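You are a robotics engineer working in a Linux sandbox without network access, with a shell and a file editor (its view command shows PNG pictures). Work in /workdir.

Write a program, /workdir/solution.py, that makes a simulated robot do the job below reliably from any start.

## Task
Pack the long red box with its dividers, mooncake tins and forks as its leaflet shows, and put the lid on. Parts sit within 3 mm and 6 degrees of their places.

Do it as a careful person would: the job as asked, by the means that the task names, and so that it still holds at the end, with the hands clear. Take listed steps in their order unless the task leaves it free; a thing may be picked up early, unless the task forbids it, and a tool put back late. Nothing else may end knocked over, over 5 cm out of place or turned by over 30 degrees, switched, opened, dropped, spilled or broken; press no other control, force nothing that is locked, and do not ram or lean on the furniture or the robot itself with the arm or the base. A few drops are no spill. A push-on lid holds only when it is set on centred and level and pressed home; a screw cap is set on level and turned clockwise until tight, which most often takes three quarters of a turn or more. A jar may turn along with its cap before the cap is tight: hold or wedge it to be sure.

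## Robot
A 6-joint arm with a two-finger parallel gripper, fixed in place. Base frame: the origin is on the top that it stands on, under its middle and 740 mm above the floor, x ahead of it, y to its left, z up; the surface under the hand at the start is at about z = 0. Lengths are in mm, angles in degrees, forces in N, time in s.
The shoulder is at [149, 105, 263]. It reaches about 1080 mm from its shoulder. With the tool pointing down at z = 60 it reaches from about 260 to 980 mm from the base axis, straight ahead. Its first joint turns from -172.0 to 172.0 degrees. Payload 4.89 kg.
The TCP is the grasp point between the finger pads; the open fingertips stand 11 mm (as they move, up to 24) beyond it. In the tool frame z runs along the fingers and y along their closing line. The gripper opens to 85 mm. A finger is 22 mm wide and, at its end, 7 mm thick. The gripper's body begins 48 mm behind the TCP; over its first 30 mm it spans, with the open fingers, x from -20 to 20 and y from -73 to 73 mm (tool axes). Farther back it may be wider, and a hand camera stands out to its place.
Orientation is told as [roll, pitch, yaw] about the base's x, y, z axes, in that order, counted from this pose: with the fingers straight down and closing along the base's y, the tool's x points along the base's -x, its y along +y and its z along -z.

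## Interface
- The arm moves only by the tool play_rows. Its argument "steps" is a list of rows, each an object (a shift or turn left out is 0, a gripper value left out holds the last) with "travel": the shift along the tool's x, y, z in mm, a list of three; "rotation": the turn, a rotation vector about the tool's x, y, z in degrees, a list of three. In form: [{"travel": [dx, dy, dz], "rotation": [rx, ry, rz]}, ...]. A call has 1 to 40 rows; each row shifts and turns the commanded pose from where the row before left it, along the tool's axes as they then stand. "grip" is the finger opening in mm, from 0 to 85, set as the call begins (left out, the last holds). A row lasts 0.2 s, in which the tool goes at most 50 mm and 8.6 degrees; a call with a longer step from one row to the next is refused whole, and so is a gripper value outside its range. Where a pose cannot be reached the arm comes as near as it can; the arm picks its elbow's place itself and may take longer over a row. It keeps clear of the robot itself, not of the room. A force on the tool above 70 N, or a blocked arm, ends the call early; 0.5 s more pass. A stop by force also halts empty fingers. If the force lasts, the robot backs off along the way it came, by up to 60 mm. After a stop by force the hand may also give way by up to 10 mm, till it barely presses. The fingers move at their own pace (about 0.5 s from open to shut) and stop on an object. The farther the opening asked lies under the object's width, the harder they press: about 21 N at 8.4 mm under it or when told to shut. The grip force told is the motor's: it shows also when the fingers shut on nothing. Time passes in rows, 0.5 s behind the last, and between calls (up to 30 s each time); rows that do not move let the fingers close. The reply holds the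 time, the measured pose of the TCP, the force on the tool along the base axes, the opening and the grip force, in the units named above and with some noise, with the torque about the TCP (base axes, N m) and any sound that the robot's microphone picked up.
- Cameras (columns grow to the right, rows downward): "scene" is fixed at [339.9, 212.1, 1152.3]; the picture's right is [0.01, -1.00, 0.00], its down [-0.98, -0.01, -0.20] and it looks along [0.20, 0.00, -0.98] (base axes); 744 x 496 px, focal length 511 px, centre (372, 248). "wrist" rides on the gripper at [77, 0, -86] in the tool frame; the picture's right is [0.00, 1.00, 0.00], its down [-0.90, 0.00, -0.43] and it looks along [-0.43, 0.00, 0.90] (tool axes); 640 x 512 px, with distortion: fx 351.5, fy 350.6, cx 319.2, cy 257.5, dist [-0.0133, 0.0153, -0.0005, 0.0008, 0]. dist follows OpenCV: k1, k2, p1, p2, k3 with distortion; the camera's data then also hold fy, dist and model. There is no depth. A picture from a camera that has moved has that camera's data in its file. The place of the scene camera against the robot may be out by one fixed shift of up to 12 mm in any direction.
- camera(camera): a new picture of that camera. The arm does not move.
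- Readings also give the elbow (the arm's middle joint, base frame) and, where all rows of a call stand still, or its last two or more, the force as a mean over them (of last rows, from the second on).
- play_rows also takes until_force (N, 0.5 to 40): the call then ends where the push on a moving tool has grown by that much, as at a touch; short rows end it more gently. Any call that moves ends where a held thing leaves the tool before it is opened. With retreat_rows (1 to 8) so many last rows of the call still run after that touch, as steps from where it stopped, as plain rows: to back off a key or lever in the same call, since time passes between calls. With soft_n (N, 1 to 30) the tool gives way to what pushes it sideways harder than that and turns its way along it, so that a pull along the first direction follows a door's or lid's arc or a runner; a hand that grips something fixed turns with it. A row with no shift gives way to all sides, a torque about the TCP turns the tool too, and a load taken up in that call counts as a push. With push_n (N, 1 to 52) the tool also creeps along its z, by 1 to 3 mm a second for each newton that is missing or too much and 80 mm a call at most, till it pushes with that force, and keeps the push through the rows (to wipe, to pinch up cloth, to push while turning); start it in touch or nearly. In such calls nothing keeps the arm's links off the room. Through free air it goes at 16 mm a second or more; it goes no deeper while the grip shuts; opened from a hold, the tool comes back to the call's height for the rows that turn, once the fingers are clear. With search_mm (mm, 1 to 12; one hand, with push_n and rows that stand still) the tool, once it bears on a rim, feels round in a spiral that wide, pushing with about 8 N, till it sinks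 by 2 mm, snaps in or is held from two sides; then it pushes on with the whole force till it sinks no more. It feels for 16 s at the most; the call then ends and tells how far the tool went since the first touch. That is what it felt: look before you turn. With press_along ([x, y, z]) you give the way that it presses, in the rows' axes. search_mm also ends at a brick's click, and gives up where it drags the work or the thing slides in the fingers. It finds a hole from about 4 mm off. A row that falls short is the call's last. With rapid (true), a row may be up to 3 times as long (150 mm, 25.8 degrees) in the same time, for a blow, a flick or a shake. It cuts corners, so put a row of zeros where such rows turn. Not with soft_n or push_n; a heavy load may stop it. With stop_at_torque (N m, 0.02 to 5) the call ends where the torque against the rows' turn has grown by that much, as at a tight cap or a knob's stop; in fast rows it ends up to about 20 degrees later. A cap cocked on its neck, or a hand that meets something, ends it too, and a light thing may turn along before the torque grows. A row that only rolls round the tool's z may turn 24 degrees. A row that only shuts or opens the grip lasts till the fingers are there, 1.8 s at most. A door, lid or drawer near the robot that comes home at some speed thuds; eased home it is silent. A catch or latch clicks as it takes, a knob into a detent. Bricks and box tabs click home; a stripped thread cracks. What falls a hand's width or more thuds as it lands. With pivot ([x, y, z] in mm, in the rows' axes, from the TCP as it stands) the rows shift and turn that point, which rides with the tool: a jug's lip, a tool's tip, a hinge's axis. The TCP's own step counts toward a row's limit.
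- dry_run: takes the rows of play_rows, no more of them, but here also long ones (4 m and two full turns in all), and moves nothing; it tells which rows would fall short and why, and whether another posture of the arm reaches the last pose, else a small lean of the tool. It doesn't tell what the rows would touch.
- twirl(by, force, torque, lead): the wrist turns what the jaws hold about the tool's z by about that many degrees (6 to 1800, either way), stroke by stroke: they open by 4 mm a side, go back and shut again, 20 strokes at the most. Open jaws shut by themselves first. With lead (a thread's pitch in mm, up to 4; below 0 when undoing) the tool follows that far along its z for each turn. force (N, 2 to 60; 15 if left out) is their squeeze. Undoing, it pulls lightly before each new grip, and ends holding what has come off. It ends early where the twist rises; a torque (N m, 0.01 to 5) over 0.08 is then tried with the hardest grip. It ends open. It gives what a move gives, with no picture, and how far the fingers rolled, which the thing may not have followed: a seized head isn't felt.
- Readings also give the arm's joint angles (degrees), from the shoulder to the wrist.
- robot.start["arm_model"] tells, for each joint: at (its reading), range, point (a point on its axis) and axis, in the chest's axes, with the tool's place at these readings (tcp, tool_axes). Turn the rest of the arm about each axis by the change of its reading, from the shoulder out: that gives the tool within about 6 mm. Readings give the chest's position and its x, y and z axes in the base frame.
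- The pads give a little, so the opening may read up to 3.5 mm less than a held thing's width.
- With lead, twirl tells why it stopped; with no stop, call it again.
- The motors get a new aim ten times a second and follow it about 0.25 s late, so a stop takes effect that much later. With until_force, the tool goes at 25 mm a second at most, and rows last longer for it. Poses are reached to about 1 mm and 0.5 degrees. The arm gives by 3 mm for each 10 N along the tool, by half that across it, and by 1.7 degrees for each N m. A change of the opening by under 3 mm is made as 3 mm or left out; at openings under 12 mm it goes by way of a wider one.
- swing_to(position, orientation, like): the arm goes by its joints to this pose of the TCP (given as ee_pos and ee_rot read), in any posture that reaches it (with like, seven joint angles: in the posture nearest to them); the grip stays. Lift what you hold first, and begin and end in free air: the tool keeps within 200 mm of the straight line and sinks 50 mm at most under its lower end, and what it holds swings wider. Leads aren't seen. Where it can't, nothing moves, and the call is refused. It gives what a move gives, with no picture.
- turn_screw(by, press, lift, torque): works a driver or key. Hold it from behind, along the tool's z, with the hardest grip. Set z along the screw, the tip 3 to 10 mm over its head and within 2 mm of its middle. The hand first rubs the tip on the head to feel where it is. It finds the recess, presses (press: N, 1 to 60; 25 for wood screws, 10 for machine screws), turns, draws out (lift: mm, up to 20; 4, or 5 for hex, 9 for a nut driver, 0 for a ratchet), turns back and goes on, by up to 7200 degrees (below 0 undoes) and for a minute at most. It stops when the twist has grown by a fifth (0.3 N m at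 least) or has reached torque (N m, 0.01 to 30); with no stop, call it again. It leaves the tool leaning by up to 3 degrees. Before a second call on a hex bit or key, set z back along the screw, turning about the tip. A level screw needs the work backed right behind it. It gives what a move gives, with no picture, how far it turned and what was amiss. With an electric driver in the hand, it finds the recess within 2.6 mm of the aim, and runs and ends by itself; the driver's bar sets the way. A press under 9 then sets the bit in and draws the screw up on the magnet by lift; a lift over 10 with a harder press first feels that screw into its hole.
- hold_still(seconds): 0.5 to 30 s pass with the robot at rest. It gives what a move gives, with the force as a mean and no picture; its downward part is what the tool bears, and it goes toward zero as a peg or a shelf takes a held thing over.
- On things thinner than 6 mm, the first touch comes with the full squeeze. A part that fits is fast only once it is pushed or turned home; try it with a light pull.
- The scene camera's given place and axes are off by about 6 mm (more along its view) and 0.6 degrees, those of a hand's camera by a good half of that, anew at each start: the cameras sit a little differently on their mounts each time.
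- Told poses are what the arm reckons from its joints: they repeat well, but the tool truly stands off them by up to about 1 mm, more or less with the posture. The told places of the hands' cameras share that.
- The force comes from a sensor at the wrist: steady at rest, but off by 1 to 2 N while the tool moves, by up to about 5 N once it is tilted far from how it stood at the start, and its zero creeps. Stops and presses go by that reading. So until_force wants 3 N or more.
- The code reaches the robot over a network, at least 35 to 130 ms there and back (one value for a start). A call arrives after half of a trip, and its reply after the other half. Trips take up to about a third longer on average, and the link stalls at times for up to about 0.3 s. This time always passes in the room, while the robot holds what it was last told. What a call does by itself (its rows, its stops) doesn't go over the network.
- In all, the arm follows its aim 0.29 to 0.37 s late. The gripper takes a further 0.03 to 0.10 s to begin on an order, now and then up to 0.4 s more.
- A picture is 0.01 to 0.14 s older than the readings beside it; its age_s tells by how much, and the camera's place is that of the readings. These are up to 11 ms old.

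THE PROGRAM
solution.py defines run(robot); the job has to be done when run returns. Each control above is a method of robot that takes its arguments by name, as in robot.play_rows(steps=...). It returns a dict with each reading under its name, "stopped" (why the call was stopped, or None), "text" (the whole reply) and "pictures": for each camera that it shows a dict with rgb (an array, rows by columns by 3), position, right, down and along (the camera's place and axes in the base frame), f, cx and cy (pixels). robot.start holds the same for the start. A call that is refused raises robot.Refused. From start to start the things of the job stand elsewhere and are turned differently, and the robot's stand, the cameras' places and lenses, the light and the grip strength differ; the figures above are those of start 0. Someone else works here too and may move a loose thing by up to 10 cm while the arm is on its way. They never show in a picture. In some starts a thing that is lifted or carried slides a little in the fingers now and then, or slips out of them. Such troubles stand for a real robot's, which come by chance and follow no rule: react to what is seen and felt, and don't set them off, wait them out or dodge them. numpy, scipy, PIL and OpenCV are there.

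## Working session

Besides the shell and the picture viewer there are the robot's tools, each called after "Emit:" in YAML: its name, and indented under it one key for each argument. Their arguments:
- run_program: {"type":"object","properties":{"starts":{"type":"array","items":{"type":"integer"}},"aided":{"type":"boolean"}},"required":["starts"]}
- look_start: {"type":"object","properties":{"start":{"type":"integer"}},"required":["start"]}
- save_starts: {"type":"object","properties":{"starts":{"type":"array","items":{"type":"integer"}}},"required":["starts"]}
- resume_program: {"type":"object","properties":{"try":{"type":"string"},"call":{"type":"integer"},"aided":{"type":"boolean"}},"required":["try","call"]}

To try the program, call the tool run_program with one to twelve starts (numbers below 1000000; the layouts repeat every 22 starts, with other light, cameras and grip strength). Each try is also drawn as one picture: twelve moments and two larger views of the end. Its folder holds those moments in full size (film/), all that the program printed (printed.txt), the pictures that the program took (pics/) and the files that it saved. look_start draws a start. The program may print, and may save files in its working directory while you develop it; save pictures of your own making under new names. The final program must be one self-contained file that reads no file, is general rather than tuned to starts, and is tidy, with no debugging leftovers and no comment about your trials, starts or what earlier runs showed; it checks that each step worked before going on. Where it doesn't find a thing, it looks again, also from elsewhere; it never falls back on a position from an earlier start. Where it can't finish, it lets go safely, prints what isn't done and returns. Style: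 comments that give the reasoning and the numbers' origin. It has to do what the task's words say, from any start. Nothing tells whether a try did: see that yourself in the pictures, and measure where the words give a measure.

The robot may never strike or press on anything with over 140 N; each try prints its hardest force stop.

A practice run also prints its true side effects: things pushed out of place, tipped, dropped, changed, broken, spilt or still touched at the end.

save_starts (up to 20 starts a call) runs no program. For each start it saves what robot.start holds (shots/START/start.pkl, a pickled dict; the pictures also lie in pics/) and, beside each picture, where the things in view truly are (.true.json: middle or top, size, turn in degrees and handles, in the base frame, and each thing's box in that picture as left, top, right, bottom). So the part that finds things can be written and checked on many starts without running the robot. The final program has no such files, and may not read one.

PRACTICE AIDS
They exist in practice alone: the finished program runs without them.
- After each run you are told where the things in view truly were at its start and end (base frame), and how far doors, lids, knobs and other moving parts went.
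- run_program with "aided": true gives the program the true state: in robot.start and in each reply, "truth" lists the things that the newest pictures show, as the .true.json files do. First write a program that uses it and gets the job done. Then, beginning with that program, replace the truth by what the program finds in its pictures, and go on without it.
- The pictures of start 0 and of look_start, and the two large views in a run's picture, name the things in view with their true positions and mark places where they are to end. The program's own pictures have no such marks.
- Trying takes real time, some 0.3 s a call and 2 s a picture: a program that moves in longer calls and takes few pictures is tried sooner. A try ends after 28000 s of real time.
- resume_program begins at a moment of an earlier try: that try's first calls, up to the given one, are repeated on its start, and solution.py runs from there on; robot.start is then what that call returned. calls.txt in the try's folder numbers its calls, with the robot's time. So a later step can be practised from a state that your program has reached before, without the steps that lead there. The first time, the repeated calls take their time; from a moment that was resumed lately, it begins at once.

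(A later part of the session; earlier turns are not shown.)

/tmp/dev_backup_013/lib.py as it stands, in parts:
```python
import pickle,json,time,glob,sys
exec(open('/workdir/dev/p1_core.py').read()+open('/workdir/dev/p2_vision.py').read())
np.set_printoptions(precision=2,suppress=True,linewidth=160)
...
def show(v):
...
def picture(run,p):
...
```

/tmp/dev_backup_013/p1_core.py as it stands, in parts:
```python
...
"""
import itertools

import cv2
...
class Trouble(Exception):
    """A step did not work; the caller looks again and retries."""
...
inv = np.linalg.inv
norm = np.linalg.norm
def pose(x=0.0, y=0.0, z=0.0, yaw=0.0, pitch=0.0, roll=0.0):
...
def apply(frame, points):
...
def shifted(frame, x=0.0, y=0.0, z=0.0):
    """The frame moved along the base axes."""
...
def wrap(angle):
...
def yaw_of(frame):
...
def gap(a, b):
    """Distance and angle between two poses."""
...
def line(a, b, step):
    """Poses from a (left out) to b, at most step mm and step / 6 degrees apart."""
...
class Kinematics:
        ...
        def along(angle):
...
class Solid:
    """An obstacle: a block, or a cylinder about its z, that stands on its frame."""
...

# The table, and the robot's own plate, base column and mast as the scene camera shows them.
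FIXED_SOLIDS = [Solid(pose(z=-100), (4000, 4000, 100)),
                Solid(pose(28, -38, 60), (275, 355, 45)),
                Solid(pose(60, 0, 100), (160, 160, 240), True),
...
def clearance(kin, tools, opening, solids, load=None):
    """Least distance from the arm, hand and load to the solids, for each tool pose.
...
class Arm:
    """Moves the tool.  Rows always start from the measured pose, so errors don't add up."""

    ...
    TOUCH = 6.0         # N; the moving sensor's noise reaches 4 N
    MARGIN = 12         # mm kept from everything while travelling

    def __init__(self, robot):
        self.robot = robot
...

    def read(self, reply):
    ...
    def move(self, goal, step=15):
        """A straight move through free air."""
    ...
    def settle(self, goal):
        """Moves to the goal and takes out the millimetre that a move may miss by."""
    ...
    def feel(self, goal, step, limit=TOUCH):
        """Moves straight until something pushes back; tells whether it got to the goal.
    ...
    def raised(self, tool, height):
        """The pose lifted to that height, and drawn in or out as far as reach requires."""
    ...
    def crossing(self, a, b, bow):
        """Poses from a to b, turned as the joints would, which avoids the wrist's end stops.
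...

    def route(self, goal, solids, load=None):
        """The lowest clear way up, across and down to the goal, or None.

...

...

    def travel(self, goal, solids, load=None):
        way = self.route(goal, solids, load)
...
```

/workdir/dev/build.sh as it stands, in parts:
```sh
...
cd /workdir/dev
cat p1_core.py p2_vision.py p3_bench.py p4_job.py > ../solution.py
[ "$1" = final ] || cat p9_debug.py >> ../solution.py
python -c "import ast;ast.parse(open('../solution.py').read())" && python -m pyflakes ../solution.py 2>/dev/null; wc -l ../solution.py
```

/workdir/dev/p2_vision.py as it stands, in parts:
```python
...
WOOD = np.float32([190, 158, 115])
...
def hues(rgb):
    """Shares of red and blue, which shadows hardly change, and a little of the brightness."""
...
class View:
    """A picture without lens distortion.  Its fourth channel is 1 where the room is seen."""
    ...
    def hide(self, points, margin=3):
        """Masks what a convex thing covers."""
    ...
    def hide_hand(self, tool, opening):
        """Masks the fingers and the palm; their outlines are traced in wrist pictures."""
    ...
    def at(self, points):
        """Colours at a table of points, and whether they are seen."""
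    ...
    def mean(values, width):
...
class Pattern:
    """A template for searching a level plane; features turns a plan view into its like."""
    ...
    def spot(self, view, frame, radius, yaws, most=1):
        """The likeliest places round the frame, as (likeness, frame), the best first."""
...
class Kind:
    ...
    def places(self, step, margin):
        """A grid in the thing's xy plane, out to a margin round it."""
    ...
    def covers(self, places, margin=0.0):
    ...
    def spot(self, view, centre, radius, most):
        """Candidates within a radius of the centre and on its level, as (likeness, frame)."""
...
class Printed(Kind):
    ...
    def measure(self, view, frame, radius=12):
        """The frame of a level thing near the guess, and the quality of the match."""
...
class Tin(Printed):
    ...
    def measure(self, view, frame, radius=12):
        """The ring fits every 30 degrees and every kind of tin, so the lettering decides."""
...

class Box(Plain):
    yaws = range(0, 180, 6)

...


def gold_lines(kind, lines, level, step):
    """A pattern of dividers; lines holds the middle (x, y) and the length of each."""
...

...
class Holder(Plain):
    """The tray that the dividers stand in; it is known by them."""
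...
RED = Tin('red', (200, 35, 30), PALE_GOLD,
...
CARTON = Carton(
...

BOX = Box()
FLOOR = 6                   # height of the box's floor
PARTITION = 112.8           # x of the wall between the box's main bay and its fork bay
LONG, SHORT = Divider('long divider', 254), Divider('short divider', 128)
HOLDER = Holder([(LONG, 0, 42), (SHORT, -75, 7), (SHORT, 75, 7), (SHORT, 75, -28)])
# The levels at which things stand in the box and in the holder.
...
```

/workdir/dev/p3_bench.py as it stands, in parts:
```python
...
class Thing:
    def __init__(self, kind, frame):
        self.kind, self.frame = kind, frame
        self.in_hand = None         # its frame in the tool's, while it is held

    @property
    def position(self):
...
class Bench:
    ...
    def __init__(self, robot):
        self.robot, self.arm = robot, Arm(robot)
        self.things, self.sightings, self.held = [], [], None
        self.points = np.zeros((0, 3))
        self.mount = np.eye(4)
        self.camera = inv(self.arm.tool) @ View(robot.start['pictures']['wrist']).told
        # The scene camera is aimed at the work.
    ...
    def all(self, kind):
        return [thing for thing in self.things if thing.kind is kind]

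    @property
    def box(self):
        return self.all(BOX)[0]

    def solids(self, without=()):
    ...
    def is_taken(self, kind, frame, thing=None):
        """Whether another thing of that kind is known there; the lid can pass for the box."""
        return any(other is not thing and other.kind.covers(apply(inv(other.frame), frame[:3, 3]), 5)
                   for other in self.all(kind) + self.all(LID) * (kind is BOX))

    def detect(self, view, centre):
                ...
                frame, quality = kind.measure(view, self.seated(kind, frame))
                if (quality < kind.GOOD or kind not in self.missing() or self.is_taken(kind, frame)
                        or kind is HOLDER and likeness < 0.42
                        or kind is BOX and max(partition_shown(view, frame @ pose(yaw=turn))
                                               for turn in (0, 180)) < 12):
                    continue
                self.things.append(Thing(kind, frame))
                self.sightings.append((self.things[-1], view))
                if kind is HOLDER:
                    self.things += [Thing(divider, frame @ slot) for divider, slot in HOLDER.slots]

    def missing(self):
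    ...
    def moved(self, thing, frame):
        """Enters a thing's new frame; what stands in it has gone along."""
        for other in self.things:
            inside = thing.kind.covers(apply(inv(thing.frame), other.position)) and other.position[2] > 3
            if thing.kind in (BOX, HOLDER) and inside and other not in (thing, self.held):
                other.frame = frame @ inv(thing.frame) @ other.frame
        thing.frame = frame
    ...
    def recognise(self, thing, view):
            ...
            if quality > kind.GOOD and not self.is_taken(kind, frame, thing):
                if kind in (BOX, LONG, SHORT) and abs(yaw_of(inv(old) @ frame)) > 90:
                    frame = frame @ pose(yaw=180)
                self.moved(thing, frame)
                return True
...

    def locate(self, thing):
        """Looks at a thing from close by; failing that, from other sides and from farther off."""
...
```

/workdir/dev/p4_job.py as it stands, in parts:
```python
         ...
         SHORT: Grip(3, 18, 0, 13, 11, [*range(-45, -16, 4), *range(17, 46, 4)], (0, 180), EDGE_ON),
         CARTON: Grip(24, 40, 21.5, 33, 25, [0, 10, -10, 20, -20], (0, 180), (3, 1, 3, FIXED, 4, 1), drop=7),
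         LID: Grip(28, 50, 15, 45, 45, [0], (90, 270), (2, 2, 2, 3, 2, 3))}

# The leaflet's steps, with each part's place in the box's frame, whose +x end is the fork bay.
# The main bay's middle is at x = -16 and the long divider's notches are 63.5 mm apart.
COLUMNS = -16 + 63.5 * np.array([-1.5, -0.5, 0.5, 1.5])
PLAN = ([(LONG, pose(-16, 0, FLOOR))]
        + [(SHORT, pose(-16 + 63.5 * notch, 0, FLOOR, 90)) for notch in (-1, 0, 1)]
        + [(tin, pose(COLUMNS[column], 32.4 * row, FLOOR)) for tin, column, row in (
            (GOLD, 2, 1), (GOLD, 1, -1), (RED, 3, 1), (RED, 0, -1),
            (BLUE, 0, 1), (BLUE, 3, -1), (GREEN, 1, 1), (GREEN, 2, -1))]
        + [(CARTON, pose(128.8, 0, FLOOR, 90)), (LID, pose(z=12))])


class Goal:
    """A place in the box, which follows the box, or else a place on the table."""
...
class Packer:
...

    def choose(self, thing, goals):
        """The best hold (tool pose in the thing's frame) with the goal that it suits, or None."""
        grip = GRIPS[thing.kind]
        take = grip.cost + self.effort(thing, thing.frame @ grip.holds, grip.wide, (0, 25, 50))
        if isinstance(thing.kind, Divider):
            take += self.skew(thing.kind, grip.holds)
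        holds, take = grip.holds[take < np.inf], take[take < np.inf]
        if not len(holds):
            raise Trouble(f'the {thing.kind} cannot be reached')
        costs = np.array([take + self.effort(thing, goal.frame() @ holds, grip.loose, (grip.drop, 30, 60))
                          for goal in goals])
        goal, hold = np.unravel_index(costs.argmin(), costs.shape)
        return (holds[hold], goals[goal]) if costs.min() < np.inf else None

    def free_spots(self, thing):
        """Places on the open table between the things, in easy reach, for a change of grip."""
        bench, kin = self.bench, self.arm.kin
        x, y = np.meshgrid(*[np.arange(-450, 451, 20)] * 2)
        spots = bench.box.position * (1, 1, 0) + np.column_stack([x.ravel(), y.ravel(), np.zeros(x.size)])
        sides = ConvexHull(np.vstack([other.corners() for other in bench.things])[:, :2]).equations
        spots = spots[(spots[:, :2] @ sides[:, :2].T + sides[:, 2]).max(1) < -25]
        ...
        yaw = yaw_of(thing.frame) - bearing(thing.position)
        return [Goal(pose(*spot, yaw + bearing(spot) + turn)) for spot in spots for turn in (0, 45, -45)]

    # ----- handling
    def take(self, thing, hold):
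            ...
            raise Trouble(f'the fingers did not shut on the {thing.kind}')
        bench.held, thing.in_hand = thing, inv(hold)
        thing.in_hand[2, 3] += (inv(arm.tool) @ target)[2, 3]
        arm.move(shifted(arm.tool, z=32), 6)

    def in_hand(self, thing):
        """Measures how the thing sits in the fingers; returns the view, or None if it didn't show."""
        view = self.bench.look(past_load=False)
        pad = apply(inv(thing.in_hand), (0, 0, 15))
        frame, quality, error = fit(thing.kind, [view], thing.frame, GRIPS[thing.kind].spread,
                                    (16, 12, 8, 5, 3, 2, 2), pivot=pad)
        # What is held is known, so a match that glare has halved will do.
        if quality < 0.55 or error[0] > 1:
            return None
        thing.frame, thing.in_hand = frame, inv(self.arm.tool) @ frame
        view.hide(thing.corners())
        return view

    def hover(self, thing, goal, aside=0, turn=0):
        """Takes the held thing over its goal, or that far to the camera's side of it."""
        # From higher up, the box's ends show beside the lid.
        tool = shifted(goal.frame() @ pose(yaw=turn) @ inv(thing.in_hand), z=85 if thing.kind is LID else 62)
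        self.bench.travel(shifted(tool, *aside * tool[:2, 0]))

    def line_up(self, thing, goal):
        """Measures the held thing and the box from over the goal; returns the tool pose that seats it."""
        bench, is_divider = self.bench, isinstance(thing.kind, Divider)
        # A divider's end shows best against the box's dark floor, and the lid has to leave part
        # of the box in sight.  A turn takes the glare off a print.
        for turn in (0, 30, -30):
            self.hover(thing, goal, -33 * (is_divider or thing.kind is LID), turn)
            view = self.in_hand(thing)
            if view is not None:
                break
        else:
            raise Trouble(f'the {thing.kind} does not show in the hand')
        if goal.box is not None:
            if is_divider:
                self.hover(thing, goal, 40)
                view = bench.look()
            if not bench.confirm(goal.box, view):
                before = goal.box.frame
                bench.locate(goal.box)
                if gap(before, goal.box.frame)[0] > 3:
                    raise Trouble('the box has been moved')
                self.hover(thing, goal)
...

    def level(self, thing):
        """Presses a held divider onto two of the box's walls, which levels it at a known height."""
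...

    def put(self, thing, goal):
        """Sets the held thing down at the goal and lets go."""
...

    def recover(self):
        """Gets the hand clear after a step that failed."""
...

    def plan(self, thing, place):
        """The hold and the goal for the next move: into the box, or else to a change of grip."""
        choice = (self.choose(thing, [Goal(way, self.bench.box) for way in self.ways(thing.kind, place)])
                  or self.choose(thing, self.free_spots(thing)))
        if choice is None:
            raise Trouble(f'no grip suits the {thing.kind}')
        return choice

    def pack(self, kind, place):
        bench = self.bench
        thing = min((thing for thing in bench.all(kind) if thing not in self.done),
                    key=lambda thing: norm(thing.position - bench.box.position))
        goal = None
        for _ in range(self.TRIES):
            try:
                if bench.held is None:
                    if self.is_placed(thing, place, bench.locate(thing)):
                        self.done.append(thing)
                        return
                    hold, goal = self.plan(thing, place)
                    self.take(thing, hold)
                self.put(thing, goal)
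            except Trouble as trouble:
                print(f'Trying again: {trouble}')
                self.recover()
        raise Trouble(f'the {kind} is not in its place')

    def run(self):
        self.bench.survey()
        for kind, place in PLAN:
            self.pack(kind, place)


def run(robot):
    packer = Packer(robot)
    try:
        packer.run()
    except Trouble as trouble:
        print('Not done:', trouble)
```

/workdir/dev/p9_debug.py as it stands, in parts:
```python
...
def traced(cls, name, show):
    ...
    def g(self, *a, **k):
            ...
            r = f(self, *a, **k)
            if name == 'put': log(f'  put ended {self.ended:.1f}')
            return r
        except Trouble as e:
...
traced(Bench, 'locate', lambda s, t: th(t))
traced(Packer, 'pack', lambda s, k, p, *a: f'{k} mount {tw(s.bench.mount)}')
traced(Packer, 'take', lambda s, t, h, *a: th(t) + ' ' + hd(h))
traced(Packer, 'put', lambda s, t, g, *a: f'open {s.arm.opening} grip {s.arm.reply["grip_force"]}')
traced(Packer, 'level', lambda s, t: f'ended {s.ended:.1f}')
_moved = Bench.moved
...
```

View /tmp/m.png

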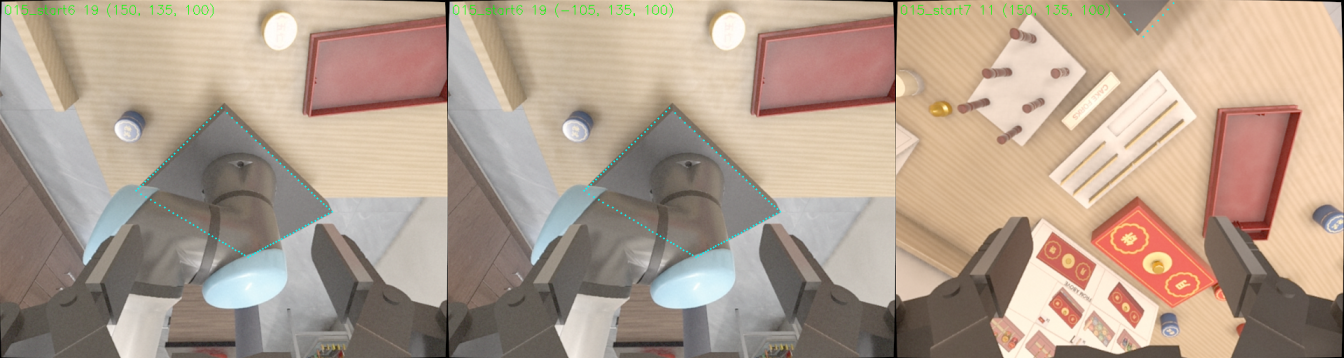

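```bash
cd /workdir/dev && cat > ed.py <<'EOF'
def sub(f,a,b,n=1):
    s=open(f).read(); assert s.count(a)>=1,(f,a); assert n==0 or s.count(a)==n,(f,a,s.count(a)); open(f,'w').write(s.replace(a,b))
def between(f,a,b,new):
    s=open(f).read(); i=s.index(a); j=s.index(b,i) if b else len(s); open(f,'w').write(s[:i]+new+s[j:])
EOF
python - <<'EOF'
from ed import *
f='p1_core.py'
sub(f,"as the scene camera shows them.","as the pictures show them.")
sub(f,"Solid(pose(28, -38, 60), (275, 355, 45))","Solid(pose(21, -40.5, 68), (262, 355, 34))")
between(f,"    def route(self","    def travel(self",'''    def arch(self, start, goal, room, lowest):
        """The lowest clear way up, across and down, or None; room gives the poses' clearance."""
        # Where an end lies closer to something than the margin, the way only must not get worse.
        need = np.minimum(room(np.array([start, goal])) - 1, self.MARGIN)
        for height in np.arange(max(min(start[2, 3], goal[2, 3]), lowest), 520, 15):
            a, b = self.raised(start, height), self.raised(goal, height)
            if a is None or b is None:
                continue
            up, down = line(start, a, 25), line(b, goal, 25)
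            if room(up).min() < need[0] or room(down).min() < need[1]:
                continue
            # Only a short crossing may be as tight as its ends.
            least = max(need.min(), 1) if gap(a, b)[0] < 60 else self.MARGIN
            for bow in (0, 0.5, 1):
                across = self.crossing(a, b, bow)
                between = np.concatenate([line(p, n, 15) for p, n in zip([a, *across], across)])
                if room(between).min() >= least:
                    # Each leg's last pose is repeated, as the lagging arm would cut the corner.
                    legs = (start, up), (a, across), (b, down)
                    return [p for first, leg in legs if max(gap(first, leg[-1])) > 0.05 or len(leg) > 1
                            for p in (*leg, leg[-1])]
        return None

    def sidestep(self, room):
        """A level step to where there is most room above: out from under the robot's plate, say."""
        need = min(room(self.tool[None])[0] - 1, self.MARGIN)

        def worth(end):
            if room(line(self.tool, end, 5)).min() < need:
                return -np.inf
            above = room(line(end, shifted(end, z=80), 10)).min()
            return min(above, 2 * self.MARGIN) - 0.05 * gap(self.tool, end)[0]

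        return max([self.tool] + [shifted(self.tool, *apply(pose(yaw=bearing), (length, 0, 0)))
                                  for length in (25, 50, 100) for bearing in range(0, 360, 30)], key=worth)

    def route(self, goal, solids, load=None):
        """A clear way to the goal, or None.  Low is best: what slips out then has least way to fall."""
        def room(poses):
            return clearance(self.kin, poses, max(self.opening, 0), solids, load)

        if room(goal[None])[0] < -2:
            return None
        # A loose thing may have been moved unseen, so the way passes over the tallest of them.
        hang = self.tool[2, 3] - apply(self.tool, [(0, 0, 24)] if load is None else load)[:, 2].min()
        way = self.arch(self.tool, goal, room, self.LOOSE + hang)
        if way is None:
            aside = self.sidestep(room)
            way = self.arch(aside, goal, room, self.LOOSE + hang)
            return way and [*line(self.tool, aside, 10), aside, *way]
        return way

''')
sub(f,"""    MARGIN = 12         # mm kept from everything while travelling
""","""    MARGIN = 12         # mm kept from everything while travelling
    LOOSE = 67          # just over the lid's knob, which is the tallest of the job's things
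""")
f='p2_vision.py'
sub(f,"PARTITION = 112.8 ","PARTITION = 113   ")
between(f,"class Box(Plain):","def gold_lines",'''class Tray(Plain):
    """A container, which is searched for by its hue against the wood."""

    yaws = range(0, 180, 6)

    def __init__(self, name, size, colour, channel, blocks=None):
        super().__init__(name, size, colour, channel, blocks)
        portrait = np.where(self.covers(self.places(5, 12))[..., None], self.colour, WOOD)
        self.pattern = Pattern(hues(portrait), lambda rgb, seen: hues(np.where(seen[..., None], rgb, WOOD)),
                               0.65 * self.size[2], 5)


''')
sub(f,"BOX = Box()\n","""# In the box's channel its rim is as bright as its inner walls, so only the outer edge shows.
BOX = Tray('box', (302, 145, 34), (115, 45, 45), (0.4, -1, 0.3),
           [[(-151, -72.3, 0), (151, 72.3, 12)], [(-146.1, -67.1, 12), (146.1, 67.1, 34)]])
""")
sub(f,"HOLDER = Holder(","BARE_HOLDER = Tray('divider holder', (300, 112, 13), (195, 185, 168), (-0.6, 0, 1))\nHOLDER = Holder(")
EOF
cat > t6.py <<'EOF'
# re-finding a moved box (empty to full) and a moved holder (full to empty) from a wrong prior
from lib import *
rng=np.random.default_rng(0)
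for kind,name,tn in ((BOX,'box','long red box'),(BARE_HOLDER,'divider holder','divider holder')):
  out=[]
  for run in ('015_start4','015_start6','015_start7','015_start8','015_start9'):
    V=pickle.load(open(f'/workdir/runs/{run}/views.pkl','rb')); mount=V[-1]['mount']
    b=[f for n,f in V[-8]['things'] if n==name][0]
    for p,s in enumerate(V,1):
        if s['held'] or s['opening']<80: continue
        pic=picture(run,p)
        if pic['rgb'].shape[1]!=640: continue
        v=View(pic,mount); v.hide_hand(s['tool'],s['opening'])
        P=apply(b,np.dstack([kind.places(10,0),np.full(kind.places(10,0).shape[:2],10)])); seen=v.at(P)[1].mean()
        if seen<.55 or (apply(inv(v.camera),P)[...,2]<0).any() or p>len(V)-2: continue
        a=rng.uniform(0,6.3); old=shifted(b,90*np.cos(a),90*np.sin(a))@pose(yaw=rng.uniform(-20,20))
        R=[]
        for l,f in kind.spot(v,old[:3,3],140,3):
            g,q=kind.measure(v,f); e=inv(b)@g; R.append((l,q,norm(e[:2,3])<5 and abs(wrap(2*yaw_of(e)))<4))
        ok=[r for r in R if r[2]]; bad=[r for r in R if not r[2]]
        out.append((run[-1],p,round(seen,2),round(float(ok[0][0]),2) if ok else -1,round(float(ok[0][1]),2) if ok else -1,round(float(max([r[1] for r in bad],default=0)),2)))
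  o=np.array([x[1:] for x in out],float)
  print(name,len(out),'q',np.percentile(o[:,3],[0,10,25,50]),'false q',np.percentile(o[:,4],[50,90,100]))
  print(' misses',[(x[0],x[1],float(x[2]),x[4]) for x in out if x[4]<.55][:40])
EOF
python t6.py
```

```text
box 147 q [-1.   -1.   -1.    0.98] false q [0.11 0.47 0.96]
 misses [('4', 39, 0.78, -1), ('4', 53, 0.8, -1), ('4', 57, 0.56, -1), ('4', 65, 0.74, -1), ('4', 69, 0.96, -1), ('4', 77, 0.87, -1), ('4', 84, 0.64, -1), ('4', 91, 0.69, -1), ('6', 20, 0.59, -1), ('6', 21, 0.65, -1), ('6', 22, 0.66, -1), ('6', 65, 0.64, -1), ('6', 69, 0.76, -1), ('6', 73, 0.93, -1), ('6', 77, 0.62, -1), ('6', 81, 0.84, -1), ('6', 85, 0.73, -1), ('7', 11, 0.83, -1), ('7', 16, 0.59, -1), ('7', 24, 0.88, -1), ('7', 27, 0.76, -1), ('7', 37, 0.82, -1), ('7', 67, 0.66, -1), ('7', 71, 0.71, -1), ('7', 75, 0.57, -1), ('7', 80, 0.73, -1), ('7', 85, 0.67, -1), ('7', 86, 0.96, -1), ('8', 32, 0.9, -1), ('8', 45, 0.83, -1), ('8', 76, 0.82, -1), ('8', 80, 0.68, -1), ('8', 84, 0.71, -1), ('8', 88, 0.69, -1), ('9', 63, 0.74, -1), ('9', 67, 0.73, -1), ('9', 71, 0.66, -1), ('9', 75, 0.78, -1), ('9', 79, 0.78, -1), ('9', 83, 0.65, -1)]
divider holder 65 q [-1. -1. -1. -1.] false q [0.32 0.59 0.97]
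 misses [('4', 23, 0.63, -1), ('4', 40, 0.61, -1), ('4', 45, 0.59, -1), ('6', 1, 0.69, -1), ('6', 2, 0.84, -1), ('6', 3, 0.75, -1), ('6', 20, 0.88, -1), ('6', 21, 0.99, -1), ('6', 22, 0.88, -1), ('6', 26, 0.96, -1), ('6', 28, 0.7, -1), ('6', 34, 0.55, -1), ('6', 35, 0.84, -1), ('6', 45, 0.57, -1), ('7', 21, 0.79, -1), ('7', 26, 0.95, -1), ('8', 20, 1.0, -1), ('8', 21, 1.0, -1), ('8', 22, 1.0, -1), ('8', 27, 0.61, -1), ('8', 29, 1.0, -1), ('8', 32, 0.99, -1), ('8', 34, 0.59, -1), ('8', 41, 0.89, -1), ('8', 46, 0.6, -1), ('8', 51, 0.57, -1), ('8', 89, 0.82, -1), ('8', 90, 0.82, -1), ('8', 91, 0.82, -1), ('8', 92, 0.82, -1), ('8', 93, 0.83, -1), ('8', 94, 0.82, -1), ('9', 22, 0.62, -1), ('9', 33, 0.74, -1), ('9', 38, 0.77, -1), ('9', 43, 0.7, -1)]
```

```bash
cd /workdir/dev && cat > t6.py <<'EOF'
# re-finding a moved box (empty to full) and a moved holder (full to empty) from a wrong prior
from lib import *
import sys
def views(kind,name):
  for run in ('015_start4','015_start6','015_start7','015_start8','015_start9'):
    V=pickle.load(open(f'/workdir/runs/{run}/views.pkl','rb')); mount=V[-1]['mount']
    b=[f for n,f in V[-8]['things'] if n==name][0]; last=None
    for p,s in enumerate(V,1):
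        if s['held'] or s['opening']<80 or (last is not None and gap(last,s['tool'])[0]<5): continue
        last=s['tool']; pic=picture(run,p)
        if pic['rgb'].shape[1]!=640: continue
        v=View(pic,mount); v.hide_hand(s['tool'],s['opening'])
        P=apply(b,np.dstack([kind.places(10,0),np.full(kind.places(10,0).shape[:2],10)])); seen=v.at(P)[1].mean()
        if seen<.7 or (apply(inv(v.camera),P)[...,2]<0).any() or p>len(V)-2: continue
        yield run[-1],p,seen,v,b
def test(kind,VV,tag):
  rng=np.random.default_rng(0); out=[]
  for r,p,seen,v,b in VV:
        a=rng.uniform(0,6.3); old=shifted(b,90*np.cos(a),90*np.sin(a))@pose(yaw=rng.uniform(-20,20))
        R=[]; near=0
        for l,f in kind.spot(v,old[:3,3],140,3):
            near|=norm((inv(b)@f)[:2,3])<20
            g,q=kind.measure(v,f); e=inv(b)@g; R.append((l,q,norm(e[:2,3])<5 and abs(wrap(2*yaw_of(e)))<4))
        ok=[r for r in R if r[2]]; bad=[r for r in R if not r[2]]
        out.append((r,p,round(seen,2),round(float(ok[0][0]),2) if ok else -1,round(float(ok[0][1]),2) if ok else -1-near,round(float(max([r[1] for r in bad],default=0)),2)))
  o=np.array([x[1:] for x in out],float)
  print(tag,len(out),'found',(o[:,3]>.55).sum(),'q',np.percentile(o[:,3],[10,25,50]),'false q',np.percentile(o[:,4],[50,90,100]),' misses',[(x[0],x[1],x[4]) for x in out if x[4]<.55][:12])
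for kind,name in ((BOX,'box'),(BARE_HOLDER,'divider holder')):
  VV=list(views(kind,name)); test(kind,VV,name)
  for sc in (.06,.1):
    def feat(rgb,seen):
        h=hues(rgb)[...,:2]; w=np.median(h[seen],0) if seen.any() else 0
        return np.float32(np.where(seen,np.minimum(norm(h-w,axis=2)/sc,1),.5))
    kind.pattern=Pattern(np.float32(kind.covers(kind.places(5,15))),feat,.65*kind.size[2],5); test(kind,VV,f' shape {sc}')
EOF
python t6.py
```

```text
box 126 found 102 q [-1.    0.95  0.99] false q [0.05 0.41 0.9 ]  misses [('4', 39, np.int64(-1)), ('4', 53, np.int64(-1)), ('4', 65, np.int64(-2)), ('4', 77, np.int64(-1)), ('6', 69, np.int64(-1)), ('6', 73, np.int64(-1)), ('6', 81, np.int64(-1)), ('6', 85, np.int64(-1)), ('7', 11, np.int64(-1)), ('7', 24, np.int64(-1)), ('7', 27, np.int64(-1)), ('7', 37, np.int64(-1))]
 shape 0.06 126 found 96 q [-1.    0.8   0.98] false q [0.04 0.53 0.88]  misses [('4', 27, np.int64(-1)), ('4', 39, np.int64(-2)), ('4', 44, np.int64(-1)), ('4', 49, np.int64(-1)), ('4', 65, np.int64(-2)), ('4', 77, np.int64(-2)), ('6', 17, np.int64(-1)), ('6', 19, np.int64(-1)), ('6', 27, np.int64(-1)), ('6', 28, np.int64(-1)), ('6', 29, np.int64(-1)), ('6', 39, np.int64(-1))]
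 shape 0.1 126 found 104 q [-1.    0.92  0.98] false q [0.06 0.49 0.92]  misses [('4', 27, np.int64(-1)), ('4', 44, np.int64(-1)), ('4', 49, np.int64(-1)), ('4', 77, np.int64(-2)), ('6', 27, np.int64(-1)), ('6', 28, np.int64(-1)), ('6', 29, np.int64(-1)), ('6', 39, np.int64(-1)), ('6', 44, np.int64(-1)), ('6', 49, np.int64(-1)), ('6', 53, np.int64(-1)), ('6', 57, np.int64(-1))]
divider holder 48 found 30 q [-1.  -1.   0.9] false q [0.26 0.49 0.7 ]  misses [('6', 2, np.int64(-1)), ('6', 3, np.int64(-1)), ('6', 20, np.int64(-1)), ('6', 21, np.int64(-1)), ('6', 22, np.int64(-1)), ('6', 26, np.int64(-1)), ('6', 28, np.int64(-1)), ('6', 35, np.int64(-1)), ('7', 21, np.int64(-1)), ('7', 26, np.int64(-1)), ('8', 20, np.int64(-1)), ('8', 21, np.int64(-1))]
 shape 0.06 48 found 36 q [-2.   -0.06  0.95] false q [0.38 0.65 0.86]  misses [('6', 2, np.int64(-2)), ('6', 3, np.int64(-2)), ('6', 20, np.int64(-2)), ('6', 21, np.int64(-2)), ('6', 22, np.int64(-2)), ('6', 26, np.int64(-2)), ('6', 28, np.int64(-2)), ('8', 20, np.int64(-2)), ('8', 21, np.int64(-2)), ('8', 22, np.int64(-2)), ('8', 29, np.int64(-2)), ('8', 89, np.int64(-2))]
 shape 0.1 48 found 36 q [-2.   -0.06  0.95] false q [0.33 0.65 0.86]  misses [('6', 2, np.int64(-2)), ('6', 3, np.int64(-2)), ('6', 20, np.int64(-2)), ('6', 21, np.int64(-2)), ('6', 22, np.int64(-2)), ('6', 26, np.int64(-2)), ('6', 28, np.int64(-2)), ('8', 20, np.int64(-2)), ('8', 21, np.int64(-2)), ('8', 22, np.int64(-2)), ('8', 29, np.int64(-2)), ('8', 89, np.int64(-2))]
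```

```bash
cd /workdir/dev && python - <<'EOF'
s=open('t6.py').read(); exec(s[:s.index("for kind,name in")])
VV=list(views(BARE_HOLDER,'divider holder'))
ims=[]
for r,p,seen,v,b in VV:
    g,q=BARE_HOLDER.measure(v,b); e=inv(b)@g
    if q<.8 or norm(e[:2,3])>4: print(r,p,round(q,2),e[:2,3],round(yaw_of(e),1))
for kind,name in ((BOX,'box'),(BARE_HOLDER,'divider holder')):
  VV=list(views(kind,name))
  for a,sc in ((.03,.05),(.05,.05)):
    def feat(rgb,seen):
        return np.float32(np.where(seen,np.clip((norm((hues(rgb)-hues(WOOD))[...,:2],axis=2)-a)/sc,0,1),.5))
    kind.pattern=Pattern(np.float32(kind.covers(kind.places(5,15))),feat,.65*kind.size[2],5); test(kind,VV,f' shape {a}')
EOF
```

```text
4 85 0.7 [-0.53  1.87] 0.0
6 2 0.68 [ 1.02 -9.67] -0.1
6 3 0.63 [  0.26 -11.51] 0.3
6 20 0.57 [-4.38 -8.27] -0.0
6 21 0.52 [-3.1  -8.27] 0.1
6 22 0.68 [-4.06 -9.59] -0.1
6 26 0.53 [  1.32 -11.16] -0.1
6 28 0.71 [ 1.4  -6.77] 0.0
6 40 0.78 [1.76 0.77] 0.2
7 26 0.88 [ 4.31 -1.71] 0.0
7 43 0.59 [-0.51 -0.21] 0.4
7 81 0.62 [0.11 4.55] 0.3
8 20 0.49 [-4.16 -4.2 ] -0.6
8 21 0.48 [-2.85 -4.28] -1.1
8 22 0.72 [-5.73 -0.3 ] 0.3
8 29 0.59 [  0.25 -12.51] 0.0
8 32 0.59 [ 0.06 -1.47] -0.0
9 80 0.6 [-1.04  1.09] 0.1
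 shape 0.03 126 found 121 q [0.92 0.97 0.99] false q [0.07 0.59 0.92]  misses [('4', 77, np.int64(-2)), ('6', 17, np.int64(-1)), ('6', 19, np.int64(-1)), ('7', 27, np.int64(-1)), ('8', 19, np.int64(-1))]
 shape 0.05 126 found 116 q [0.86 0.97 0.99] false q [0.08 0.57 0.92]  misses [('4', 77, np.int64(-2)), ('6', 18, np.int64(-1)), ('6', 53, np.int64(-1)), ('6', 57, np.int64(-1)), ('6', 73, np.int64(-1)), ('8', 1, np.int64(-1)), ('8', 21, np.int64(-1)), ('8', 22, np.int64(-1)), ('9', 2, np.int64(-1)), ('9', 37, np.int64(-1))]
 shape 0.03 48 found 35 q [-2.   -2.    0.93] false q [0.38 0.6  0.72]  misses [('6', 2, np.int64(-2)), ('6', 3, np.int64(-2)), ('6', 20, np.int64(-2)), ('6', 21, np.int64(-2)), ('6', 22, np.int64(-2)), ('6', 26, np.int64(-2)), ('6', 28, np.int64(-2)), ('7', 21, np.int64(-2)), ('8', 20, np.int64(-2)), ('8', 21, np.int64(-2)), ('8', 22, np.int64(-2)), ('8', 29, np.int64(-2))]
 shape 0.05 48 found 35 q [-2.   -1.    0.93] false q [0.39 0.6  0.72]  misses [('6', 2, np.int64(-2)), ('6', 3, np.int64(-2)), ('6', 20, np.int64(-2)), ('6', 21, np.int64(-2)), ('6', 22, np.int64(-2)), ('6', 26, np.int64(-2)), ('6', 28, np.int64(-2)), ('7', 21, np.int64(-1)), ('7', 38, np.int64(-1)), ('8', 20, np.int64(-2)), ('8', 21, np.int64(-2)), ('8', 22, np.int64(-2))]
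```

```bash
cd /workdir/dev && python - <<'EOF'
from ed import *
f='p2_vision.py'
between(f,"class Tray(Plain):","def gold_lines",'''class Box(Plain):
    yaws = range(0, 180, 6)

    def __init__(self):
        # In this channel the rim is as bright as the inner walls, so only its outer edge shows.
        super().__init__('box', (302, 145, 34), (115, 45, 45), (0.4, -1, 0.3),
                         [[(-151, -72.3, 0), (151, 72.3, 12)], [(-146.1, -67.1, 12), (146.1, 67.1, 34)]])
        inside = self.covers(self.places(5, 12))
        self.pattern = Pattern(hues(np.where(inside[..., None], self.colour, WOOD)),
                               lambda rgb, seen: hues(np.where(seen[..., None], rgb, WOOD)), 22, 5)
        self.filled = Pattern(np.float32(inside), self.unlike_wood, 22, 5)

    @staticmethod
    def unlike_wood(rgb, seen):
        """The light shifts the wood's hue by up to 0.03; the box's lies 0.13 off."""
        unlike = (norm((hues(rgb) - hues(WOOD))[..., :2], axis=2) - 0.03) / 0.05
        return np.float32(np.where(seen, unlike.clip(0, 1), 0.5))

    def spot(self, view, centre, radius, most):
        """An empty box is known by its colour, a filled one only by its shape, which counts for less."""
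        shapes = self.filled.spot(view, pose(*centre), radius, self.yaws, most)
        return super().spot(view, centre, radius, most) + [(0.5 * like, frame) for like, frame in shapes]


''')
between(f,"# In the box's channel its rim","FLOOR = 6","BOX = Box()\n")
between(f,"BARE_HOLDER = ","HOLDER = Holder(","")

f='p3_bench.py'
sub(f,'''        self.things, self.sightings, self.held = [], [], None
''','''        self.things, self.sightings, self.held = [], [], None
        # Things whose place is no longer known, and places where a thing turned out not to be.
        self.lost, self.mirages = [], []
''')
sub(f,'''        return [thing for thing in self.things if thing.kind is kind]
''','''        return [thing for thing in self.things if thing.kind is kind and thing not in self.lost]
''')
sub(f,'''        return self.all(BOX)[0]
''','''        return next(thing for thing in self.things if thing.kind is BOX)
''')
sub(f,'''        return any(other is not thing and other.kind.covers(apply(inv(other.frame), frame[:3, 3]), 5)
                   for other in self.all(kind) + self.all(LID) * (kind is BOX))
''','''        return any(other is not thing and other.kind.covers(apply(inv(other.frame), frame[:3, 3]), 5)
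                   for other in self.all(kind) + self.all(LID) * (kind is BOX) if other is not self.held)
''')
sub(f,'''                if (quality < kind.GOOD or kind not in self.missing() or self.is_taken(kind, frame)
''','''                if (quality < kind.GOOD or kind not in self.missing() or self.is_taken(kind, frame)
                        or any(false is kind and norm(place - frame[:3, 3]) < 30 for false, place in self.mirages)
''')
sub(f,'''                self.things.append(Thing(kind, frame))
                self.sightings.append((self.things[-1], view))
                if kind is HOLDER:
                    self.things += [Thing(divider, frame @ slot) for divider, slot in HOLDER.slots]
''','''                self.enter(kind, frame, view)

    def enter(self, kind, frame, view):
        for thing in self.lost:
            if thing.kind is kind:
                self.lost.remove(thing)
                self.moved(thing, frame)
                return
        self.things.append(Thing(kind, frame))
        self.sightings.append((self.things[-1], view))
        if kind is HOLDER:
            self.things += [Thing(divider, frame @ slot) for divider, slot in HOLDER.slots]
''')
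sub(f,'''        """Enters a thing's new frame; what stands in it has gone along."""
''','''        """Enters a thing's new frame; what stands in it has gone along."""
        # These are measured by their outline, which is the same both ways round.
        if thing.kind in (BOX, LONG, SHORT) and abs(yaw_of(inv(thing.frame) @ frame)) > 90:
            frame = frame @ pose(yaw=180)
''')
sub(f,'''                if kind in (BOX, LONG, SHORT) and abs(yaw_of(inv(old) @ frame)) > 90:
                    frame = frame @ pose(yaw=180)
''','')
between(f,"    def locate(",None,'''    def close_look(self, thing):
        """Looks at a thing from close by; failing that, from other sides and from farther off."""
        distance = 150 + 0.4 * thing.kind.size[0]
        eyes = []
        for farther in (0, 60, 150, 220):
            view = self.look_at(thing.corners(), distance + farther, eyes)
            if self.recognise(thing, view):
                return view
            eyes.append(view.eye)
        return None

    def locate(self, thing):
        """Measures a thing and returns the view; if it isn't near its last place, searches the table."""
        for _ in range(3):
            if thing not in self.lost:
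                view = self.close_look(thing)
                if view is not None:
                    return view
                self.lost.append(thing)
                self.mirages.append((thing.kind, thing.position))
            self.search([])
        raise Trouble(f'the {thing.kind} is not to be found')
''')

f='p4_job.py'
sub(f,"CARTON: Grip(24, 40, 21.5, 33, 25, [0, 10, -10, 20, -20], (0, 180)","CARTON: Grip(24, 40, 21.5, 33, 25, range(-48, 49, 8), (0, 180)")
between(f,"# The leaflet's steps, with","class Goal",'''# The leaflet's steps, with each part's place in the box's frame, whose +x end is the fork bay.
# The main bay's middle is at x = -16, and its cells are 64.5 by 66.2 mm apart.
COLUMNS = -16 + 64.5 * np.array([-1.5, -0.5, 0.5, 1.5])
DIVIDERS = [(LONG, pose(-16, 0, FLOOR))] + [(SHORT, pose(-16 + 64.5 * notch, 0, FLOOR, 90)) for notch in (-1, 0, 1)]
CONTENTS = [(tin, pose(COLUMNS[column], 33.1 * row, FLOOR)) for tin, column, row in (
    (GOLD, 2, 1), (GOLD, 1, -1), (RED, 3, 1), (RED, 0, -1),
    (BLUE, 0, 1), (BLUE, 3, -1), (GREEN, 1, 1), (GREEN, 2, -1))] + [(CARTON, pose(129, 0, FLOOR, 90))]
# Each stage hides the one before, which is therefore inspected once more as a whole.
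STAGES = DIVIDERS, CONTENTS, [(LID, pose(z=12))]


''')
between(f,"    def choose(","    def free_spots(",'''    def choose(self, thing, goals):
        """The best hold (tool pose in the thing's frame) with the goal that it suits, or None."""
        grip = GRIPS[thing.kind]
        if thing is self.bench.held:
            holds, take = inv(thing.in_hand)[None], np.zeros(1)
        else:
            take = grip.cost + self.effort(thing, thing.frame @ grip.holds, grip.wide, (0, 25, 50))
            if isinstance(thing.kind, Divider):
                take += self.skew(thing.kind, grip.holds)
            holds, take = grip.holds[take < np.inf], take[take < np.inf]
        if not len(holds):
            raise Trouble(f'the {thing.kind} cannot be reached')
        if not goals:
            return None
        costs = np.array([take + self.effort(thing, goal.frame() @ holds, grip.loose, (grip.drop, 30, 60))
                          for goal in goals])
        goal, hold = np.unravel_index(costs.argmin(), costs.shape)
        return (holds[hold], goals[goal]) if costs.min() < np.inf else None

''')
sub(f,'''        return [Goal(pose(*spot, yaw + bearing(spot) + turn)) for spot in spots for turn in (0, 45, -45)]
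''','''        return [Goal(pose(*spot, yaw + bearing(spot) + turn)) for spot in spots for turn in (0, 45, -45)]
''')
sub(f,'''        bench.held, thing.in_hand = thing, inv(hold)
        thing.in_hand[2, 3] += (inv(arm.tool) @ target)[2, 3]
        arm.move(shifted(arm.tool, z=32), 6)
''','''        bench.held, thing.in_hand, thing.origin = thing, inv(hold), thing.frame
        thing.in_hand[2, 3] += (inv(arm.tool) @ target)[2, 3]
        # A slow lift clears the box's rim, or as much as the robot's overhanging plate allows.
        lifts = np.array([shifted(arm.tool, z=height) for height in range(32, 8, -4)])
        arm.move(lifts[(clearance(arm.kin, lifts, grip.width, [], bench.load()) > 4).argmax()], 6)
''')
between(f,"    def in_hand(","    def level(",'''    def in_hand(self, thing):
        """Measures how the thing sits in the fingers; returns the view, or None if it didn't show."""
        view = self.bench.look(past_load=False)
        pad = apply(inv(thing.in_hand), (0, 0, 15))
        # It may have slid down by more than a fit can follow.
        slides = [0] if isinstance(thing.kind, Divider) else [0, 5, 10]
        frame, quality, error = max((fit(thing.kind, [view], shifted(thing.frame, z=-slide),
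                                         GRIPS[thing.kind].spread, (16, 12, 8, 5, 3, 2, 2), pivot=pad)
                                     for slide in slides), key=lambda found: found[1])
        # What is held is known, so a match that glare has halved will do.
        if quality < 0.55 or error[0] > 1:
            return None
        thing.frame, thing.in_hand = frame, inv(self.arm.tool) @ frame
        view.hide(thing.corners())
        return view

    def hover(self, thing, goal, aside=0, turn=0):
        """Takes the held thing over its goal, or as far as can be to the camera's side of it."""
        bench = self.bench
        # From higher up, the box's ends show beside the lid.
        tool = shifted(goal.frame() @ pose(yaw=turn) @ inv(thing.in_hand), z=85 if thing.kind is LID else 62)
        tools = np.array([shifted(tool, *share * aside * tool[:2, 0]) for share in (1, 0.7, 0.4, 0)])
        room = clearance(self.arm.kin, tools, self.arm.opening, bench.solids(), bench.load())
        bench.travel(tools[np.minimum(room, Arm.MARGIN + 2).argmax()])

    def line_up(self, thing, goal):
        """Measures the held thing and the box from over the goal; returns the tool pose that seats it."""
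        bench, is_divider = self.bench, isinstance(thing.kind, Divider)
        # A divider's end shows best against the box's dark floor, and the lid has to leave part
        # of the box in sight.  A turn takes the glare off a print.
        for turn in (0, 30, -30):
            self.hover(thing, goal, -33 * (is_divider or thing.kind is LID), turn)
            view = self.in_hand(thing)
            if view is not None:
                break
        else:
            raise Trouble(f'the {thing.kind} does not show in the hand')
        if goal.box is not None:
            if is_divider:
                self.hover(thing, goal, 40)
                view = bench.look()
            if not bench.confirm(goal.box, view):
                self.find_box(thing)
                self.hover(thing, goal)
        return goal.frame() @ inv(thing.in_hand)

    def find_box(self, thing):
        """Takes a better look at the box with a thing in the hand; only the lid is too big for that."""
        box, before = self.bench.box, self.bench.box.frame
        if thing.kind is LID:
            self.put(thing, Goal(thing.origin))
        self.bench.locate(box)
        if thing.kind is LID or gap(before, box.frame)[0] > 3:
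            raise Trouble('the box was not where it had been')

''')
between(f,"    def put(","    def recover(",'''    def put(self, thing, goal, attempt=0):
        """Sets the held thing down at the goal and lets go."""
        bench, arm, grip = self.bench, self.arm, GRIPS[thing.kind]
        target = self.line_up(thing, goal)
        if isinstance(thing.kind, Divider):
            # With 0.5 mm of end play, an end may land on the rim; later attempts try both sides.
            target = shifted(target, *(0, 0, 0.7, -0.7, 1.3, -1.3)[attempt % 6] * goal.frame()[:2, 0])
        # Where the fingers would meet the box first, they stop short and the part drops home.
        steps = np.array([shifted(target, z=height) for height in range(20)])
        short = (self.room(thing, steps, grip.loose, [0])[0] > 1).argmax()
        arm.move(shifted(target, z=55), 25)
        arm.settle(shifted(target, z=34))
        # What has to be right down is felt onto its seat.  A tin would shift under that push.
        arm.feel(shifted(target, z=short or (-0.5 if grip.drop else -4)), 2)
        if arm.tool[2, 3] - target[2, 3] - short > 2.5:
            arm.move(shifted(target, z=62), 8)
            if isinstance(thing.kind, Divider):
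                self.level(thing)
            raise Trouble(f'the {thing.kind} caught on something')
        if thing.kind is LID and goal.box is not None:
            # The arm gives by 3 mm for each 10 N, so this presses the lid home.
            arm.feel(shifted(target, z=-10), 2, 15)
            arm.move(target)
        arm.grip(grip.loose)
        bench.held, thing.frame = None, goal.frame()
        arm.move(shifted(arm.tool, z=40), 8)

''')
between(f,"    def plan(",None,'''    def plan(self, thing, place):
        """The hold and the goal for the next move: into the box, or else to a change of grip."""
        choice = (self.choose(thing, [Goal(way, self.bench.box) for way in self.ways(thing.kind, place)])
                  or self.choose(thing, self.free_spots(thing)))
        if choice is None:
            raise Trouble(f'no grip suits the {thing.kind}')
        return choice

    def pack(self, thing, place):
        """Brings a part to its place; returns the view that shows it there."""
        bench = self.bench
        for attempt in range(self.TRIES):
            try:
                if bench.held is None:
                    view = bench.locate(thing)
                    if self.is_placed(thing, place, view):
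                        return view
                hold, goal = self.plan(thing, place)
                if bench.held is None:
                    self.take(thing, hold)
                self.put(thing, goal, attempt)
            except Trouble as trouble:
                print(f'Trying again: {trouble}')
                self.recover()
        raise Trouble(f'the {thing.kind} could not be put in its place')

    def run(self):
        bench = self.bench
        bench.survey()
        for stage in STAGES:
            parts = []
            for kind, place in stage:
                thing = min((thing for thing in bench.all(kind) if thing not in self.done),
                            key=lambda thing: norm(thing.position - bench.box.position))
                view = self.pack(thing, place)
                self.done.append(thing)
                parts.append((thing, place))
            # A later part may have shifted an earlier one.
            for thing, place in parts[-2::-1]:
                if not self.is_placed(thing, place, view):
                    view = self.pack(thing, place)

    def give_up(self):
        """Sets down what is still held, where it came from if need be, and lifts the hand clear."""
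        bench, arm, thing = self.bench, self.arm, self.bench.held
        if thing is not None:
            for goal in [*self.free_spots(thing)[::3], Goal(thing.origin)]:
                with contextlib.suppress(Trouble):
                    self.put(thing, goal)
                    break
            else:
                with contextlib.suppress(Trouble):
                    arm.feel(shifted(arm.tool, z=-arm.tool[2, 3]), 3)
                bench.held = None
        self.recover()


def run(robot):
    packer = Packer(robot)
    try:
        packer.run()
        print('The box is packed and its lid is on.')
    except (Trouble, robot.Refused) as trouble:
        packer.give_up()
        left = [kind for stage in STAGES for kind, _ in stage][len(packer.done):]
        print(f"Not done: {trouble}. Still to pack: {', '.join(map(str, left))}.")
''')
sub('p1_core.py',"import itertools\n","import contextlib\nimport itertools\n")
sub('p3_bench.py',"""        self.in_hand = None         # its frame in the tool's, while it is held
""","""        self.in_hand = None         # its frame in the tool's, while it is held
        self.origin = frame         # where it was taken from
""")
f='p9_debug.py'
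sub(f,"            if name == 'put': log(f'  put ended {self.ended:.1f}')\n","")
sub(f,"f'ended {s.ended:.1f}'","''")
sub(f,"lambda s, k, p, *a: f'{k} mount","lambda s, k, p, *a: f'{k.kind} mount")
EOF
./build.sh; python - <<'EOF'
import json,glob,collections
for s in range(22):
    T=[t for f in glob.glob(f'/workdir/shots/{s}/pics/*.true.json') for t in (lambda j: j['things'] if isinstance(j,dict) and 'things' in j else j)(json.load(open(f)))]
    U={(t['name'],tuple(t['centre'])):t for t in T}
    c=collections.Counter(n for n,_ in U)
    need={'long red box':1,'long gold divider':1,'short gold divider':3,'fork carton':1,'red mooncake tin':2,'gold mooncake tin':2,'green mooncake tin':2,'blue mooncake tin':2,'long red lid':1,'divider holder':1}
    print(s,'miss',[k[:9] for k in need if c[k]<need[k]],'other',{k:v for k,v in c.items() if k not in need})
EOF
```

```text
1825 ../solution.py
0 miss ['divider h'] other {'gift set leaflet': 1}
1 miss ['divider h'] other {'gift set leaflet': 1}
2 miss ['divider h'] other {'gift set leaflet': 1}
3 miss [] other {}
4 miss [] other {}
5 miss [] other {}
6 miss ['divider h'] other {}
7 miss ['divider h'] other {'gift set leaflet': 1}
8 miss ['divider h'] other {'gift set leaflet': 1}
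9 miss [] other {}
10 miss [] other {}
11 miss ['divider h'] other {'lantern post': 1}
12 miss [] other {}
13 miss ['divider h'] other {}
14 miss ['divider h'] other {'lantern post': 1}
15 miss ['long gold', 'short gol'] other {}
16 miss ['divider h'] other {'gift set leaflet': 1}
17 miss ['divider h'] other {'gift set leaflet': 1}
18 miss ['divider h'] other {}
19 miss ['divider h'] other {'gift set leaflet': 1}
20 miss [] other {}
21 miss [] other {}
```

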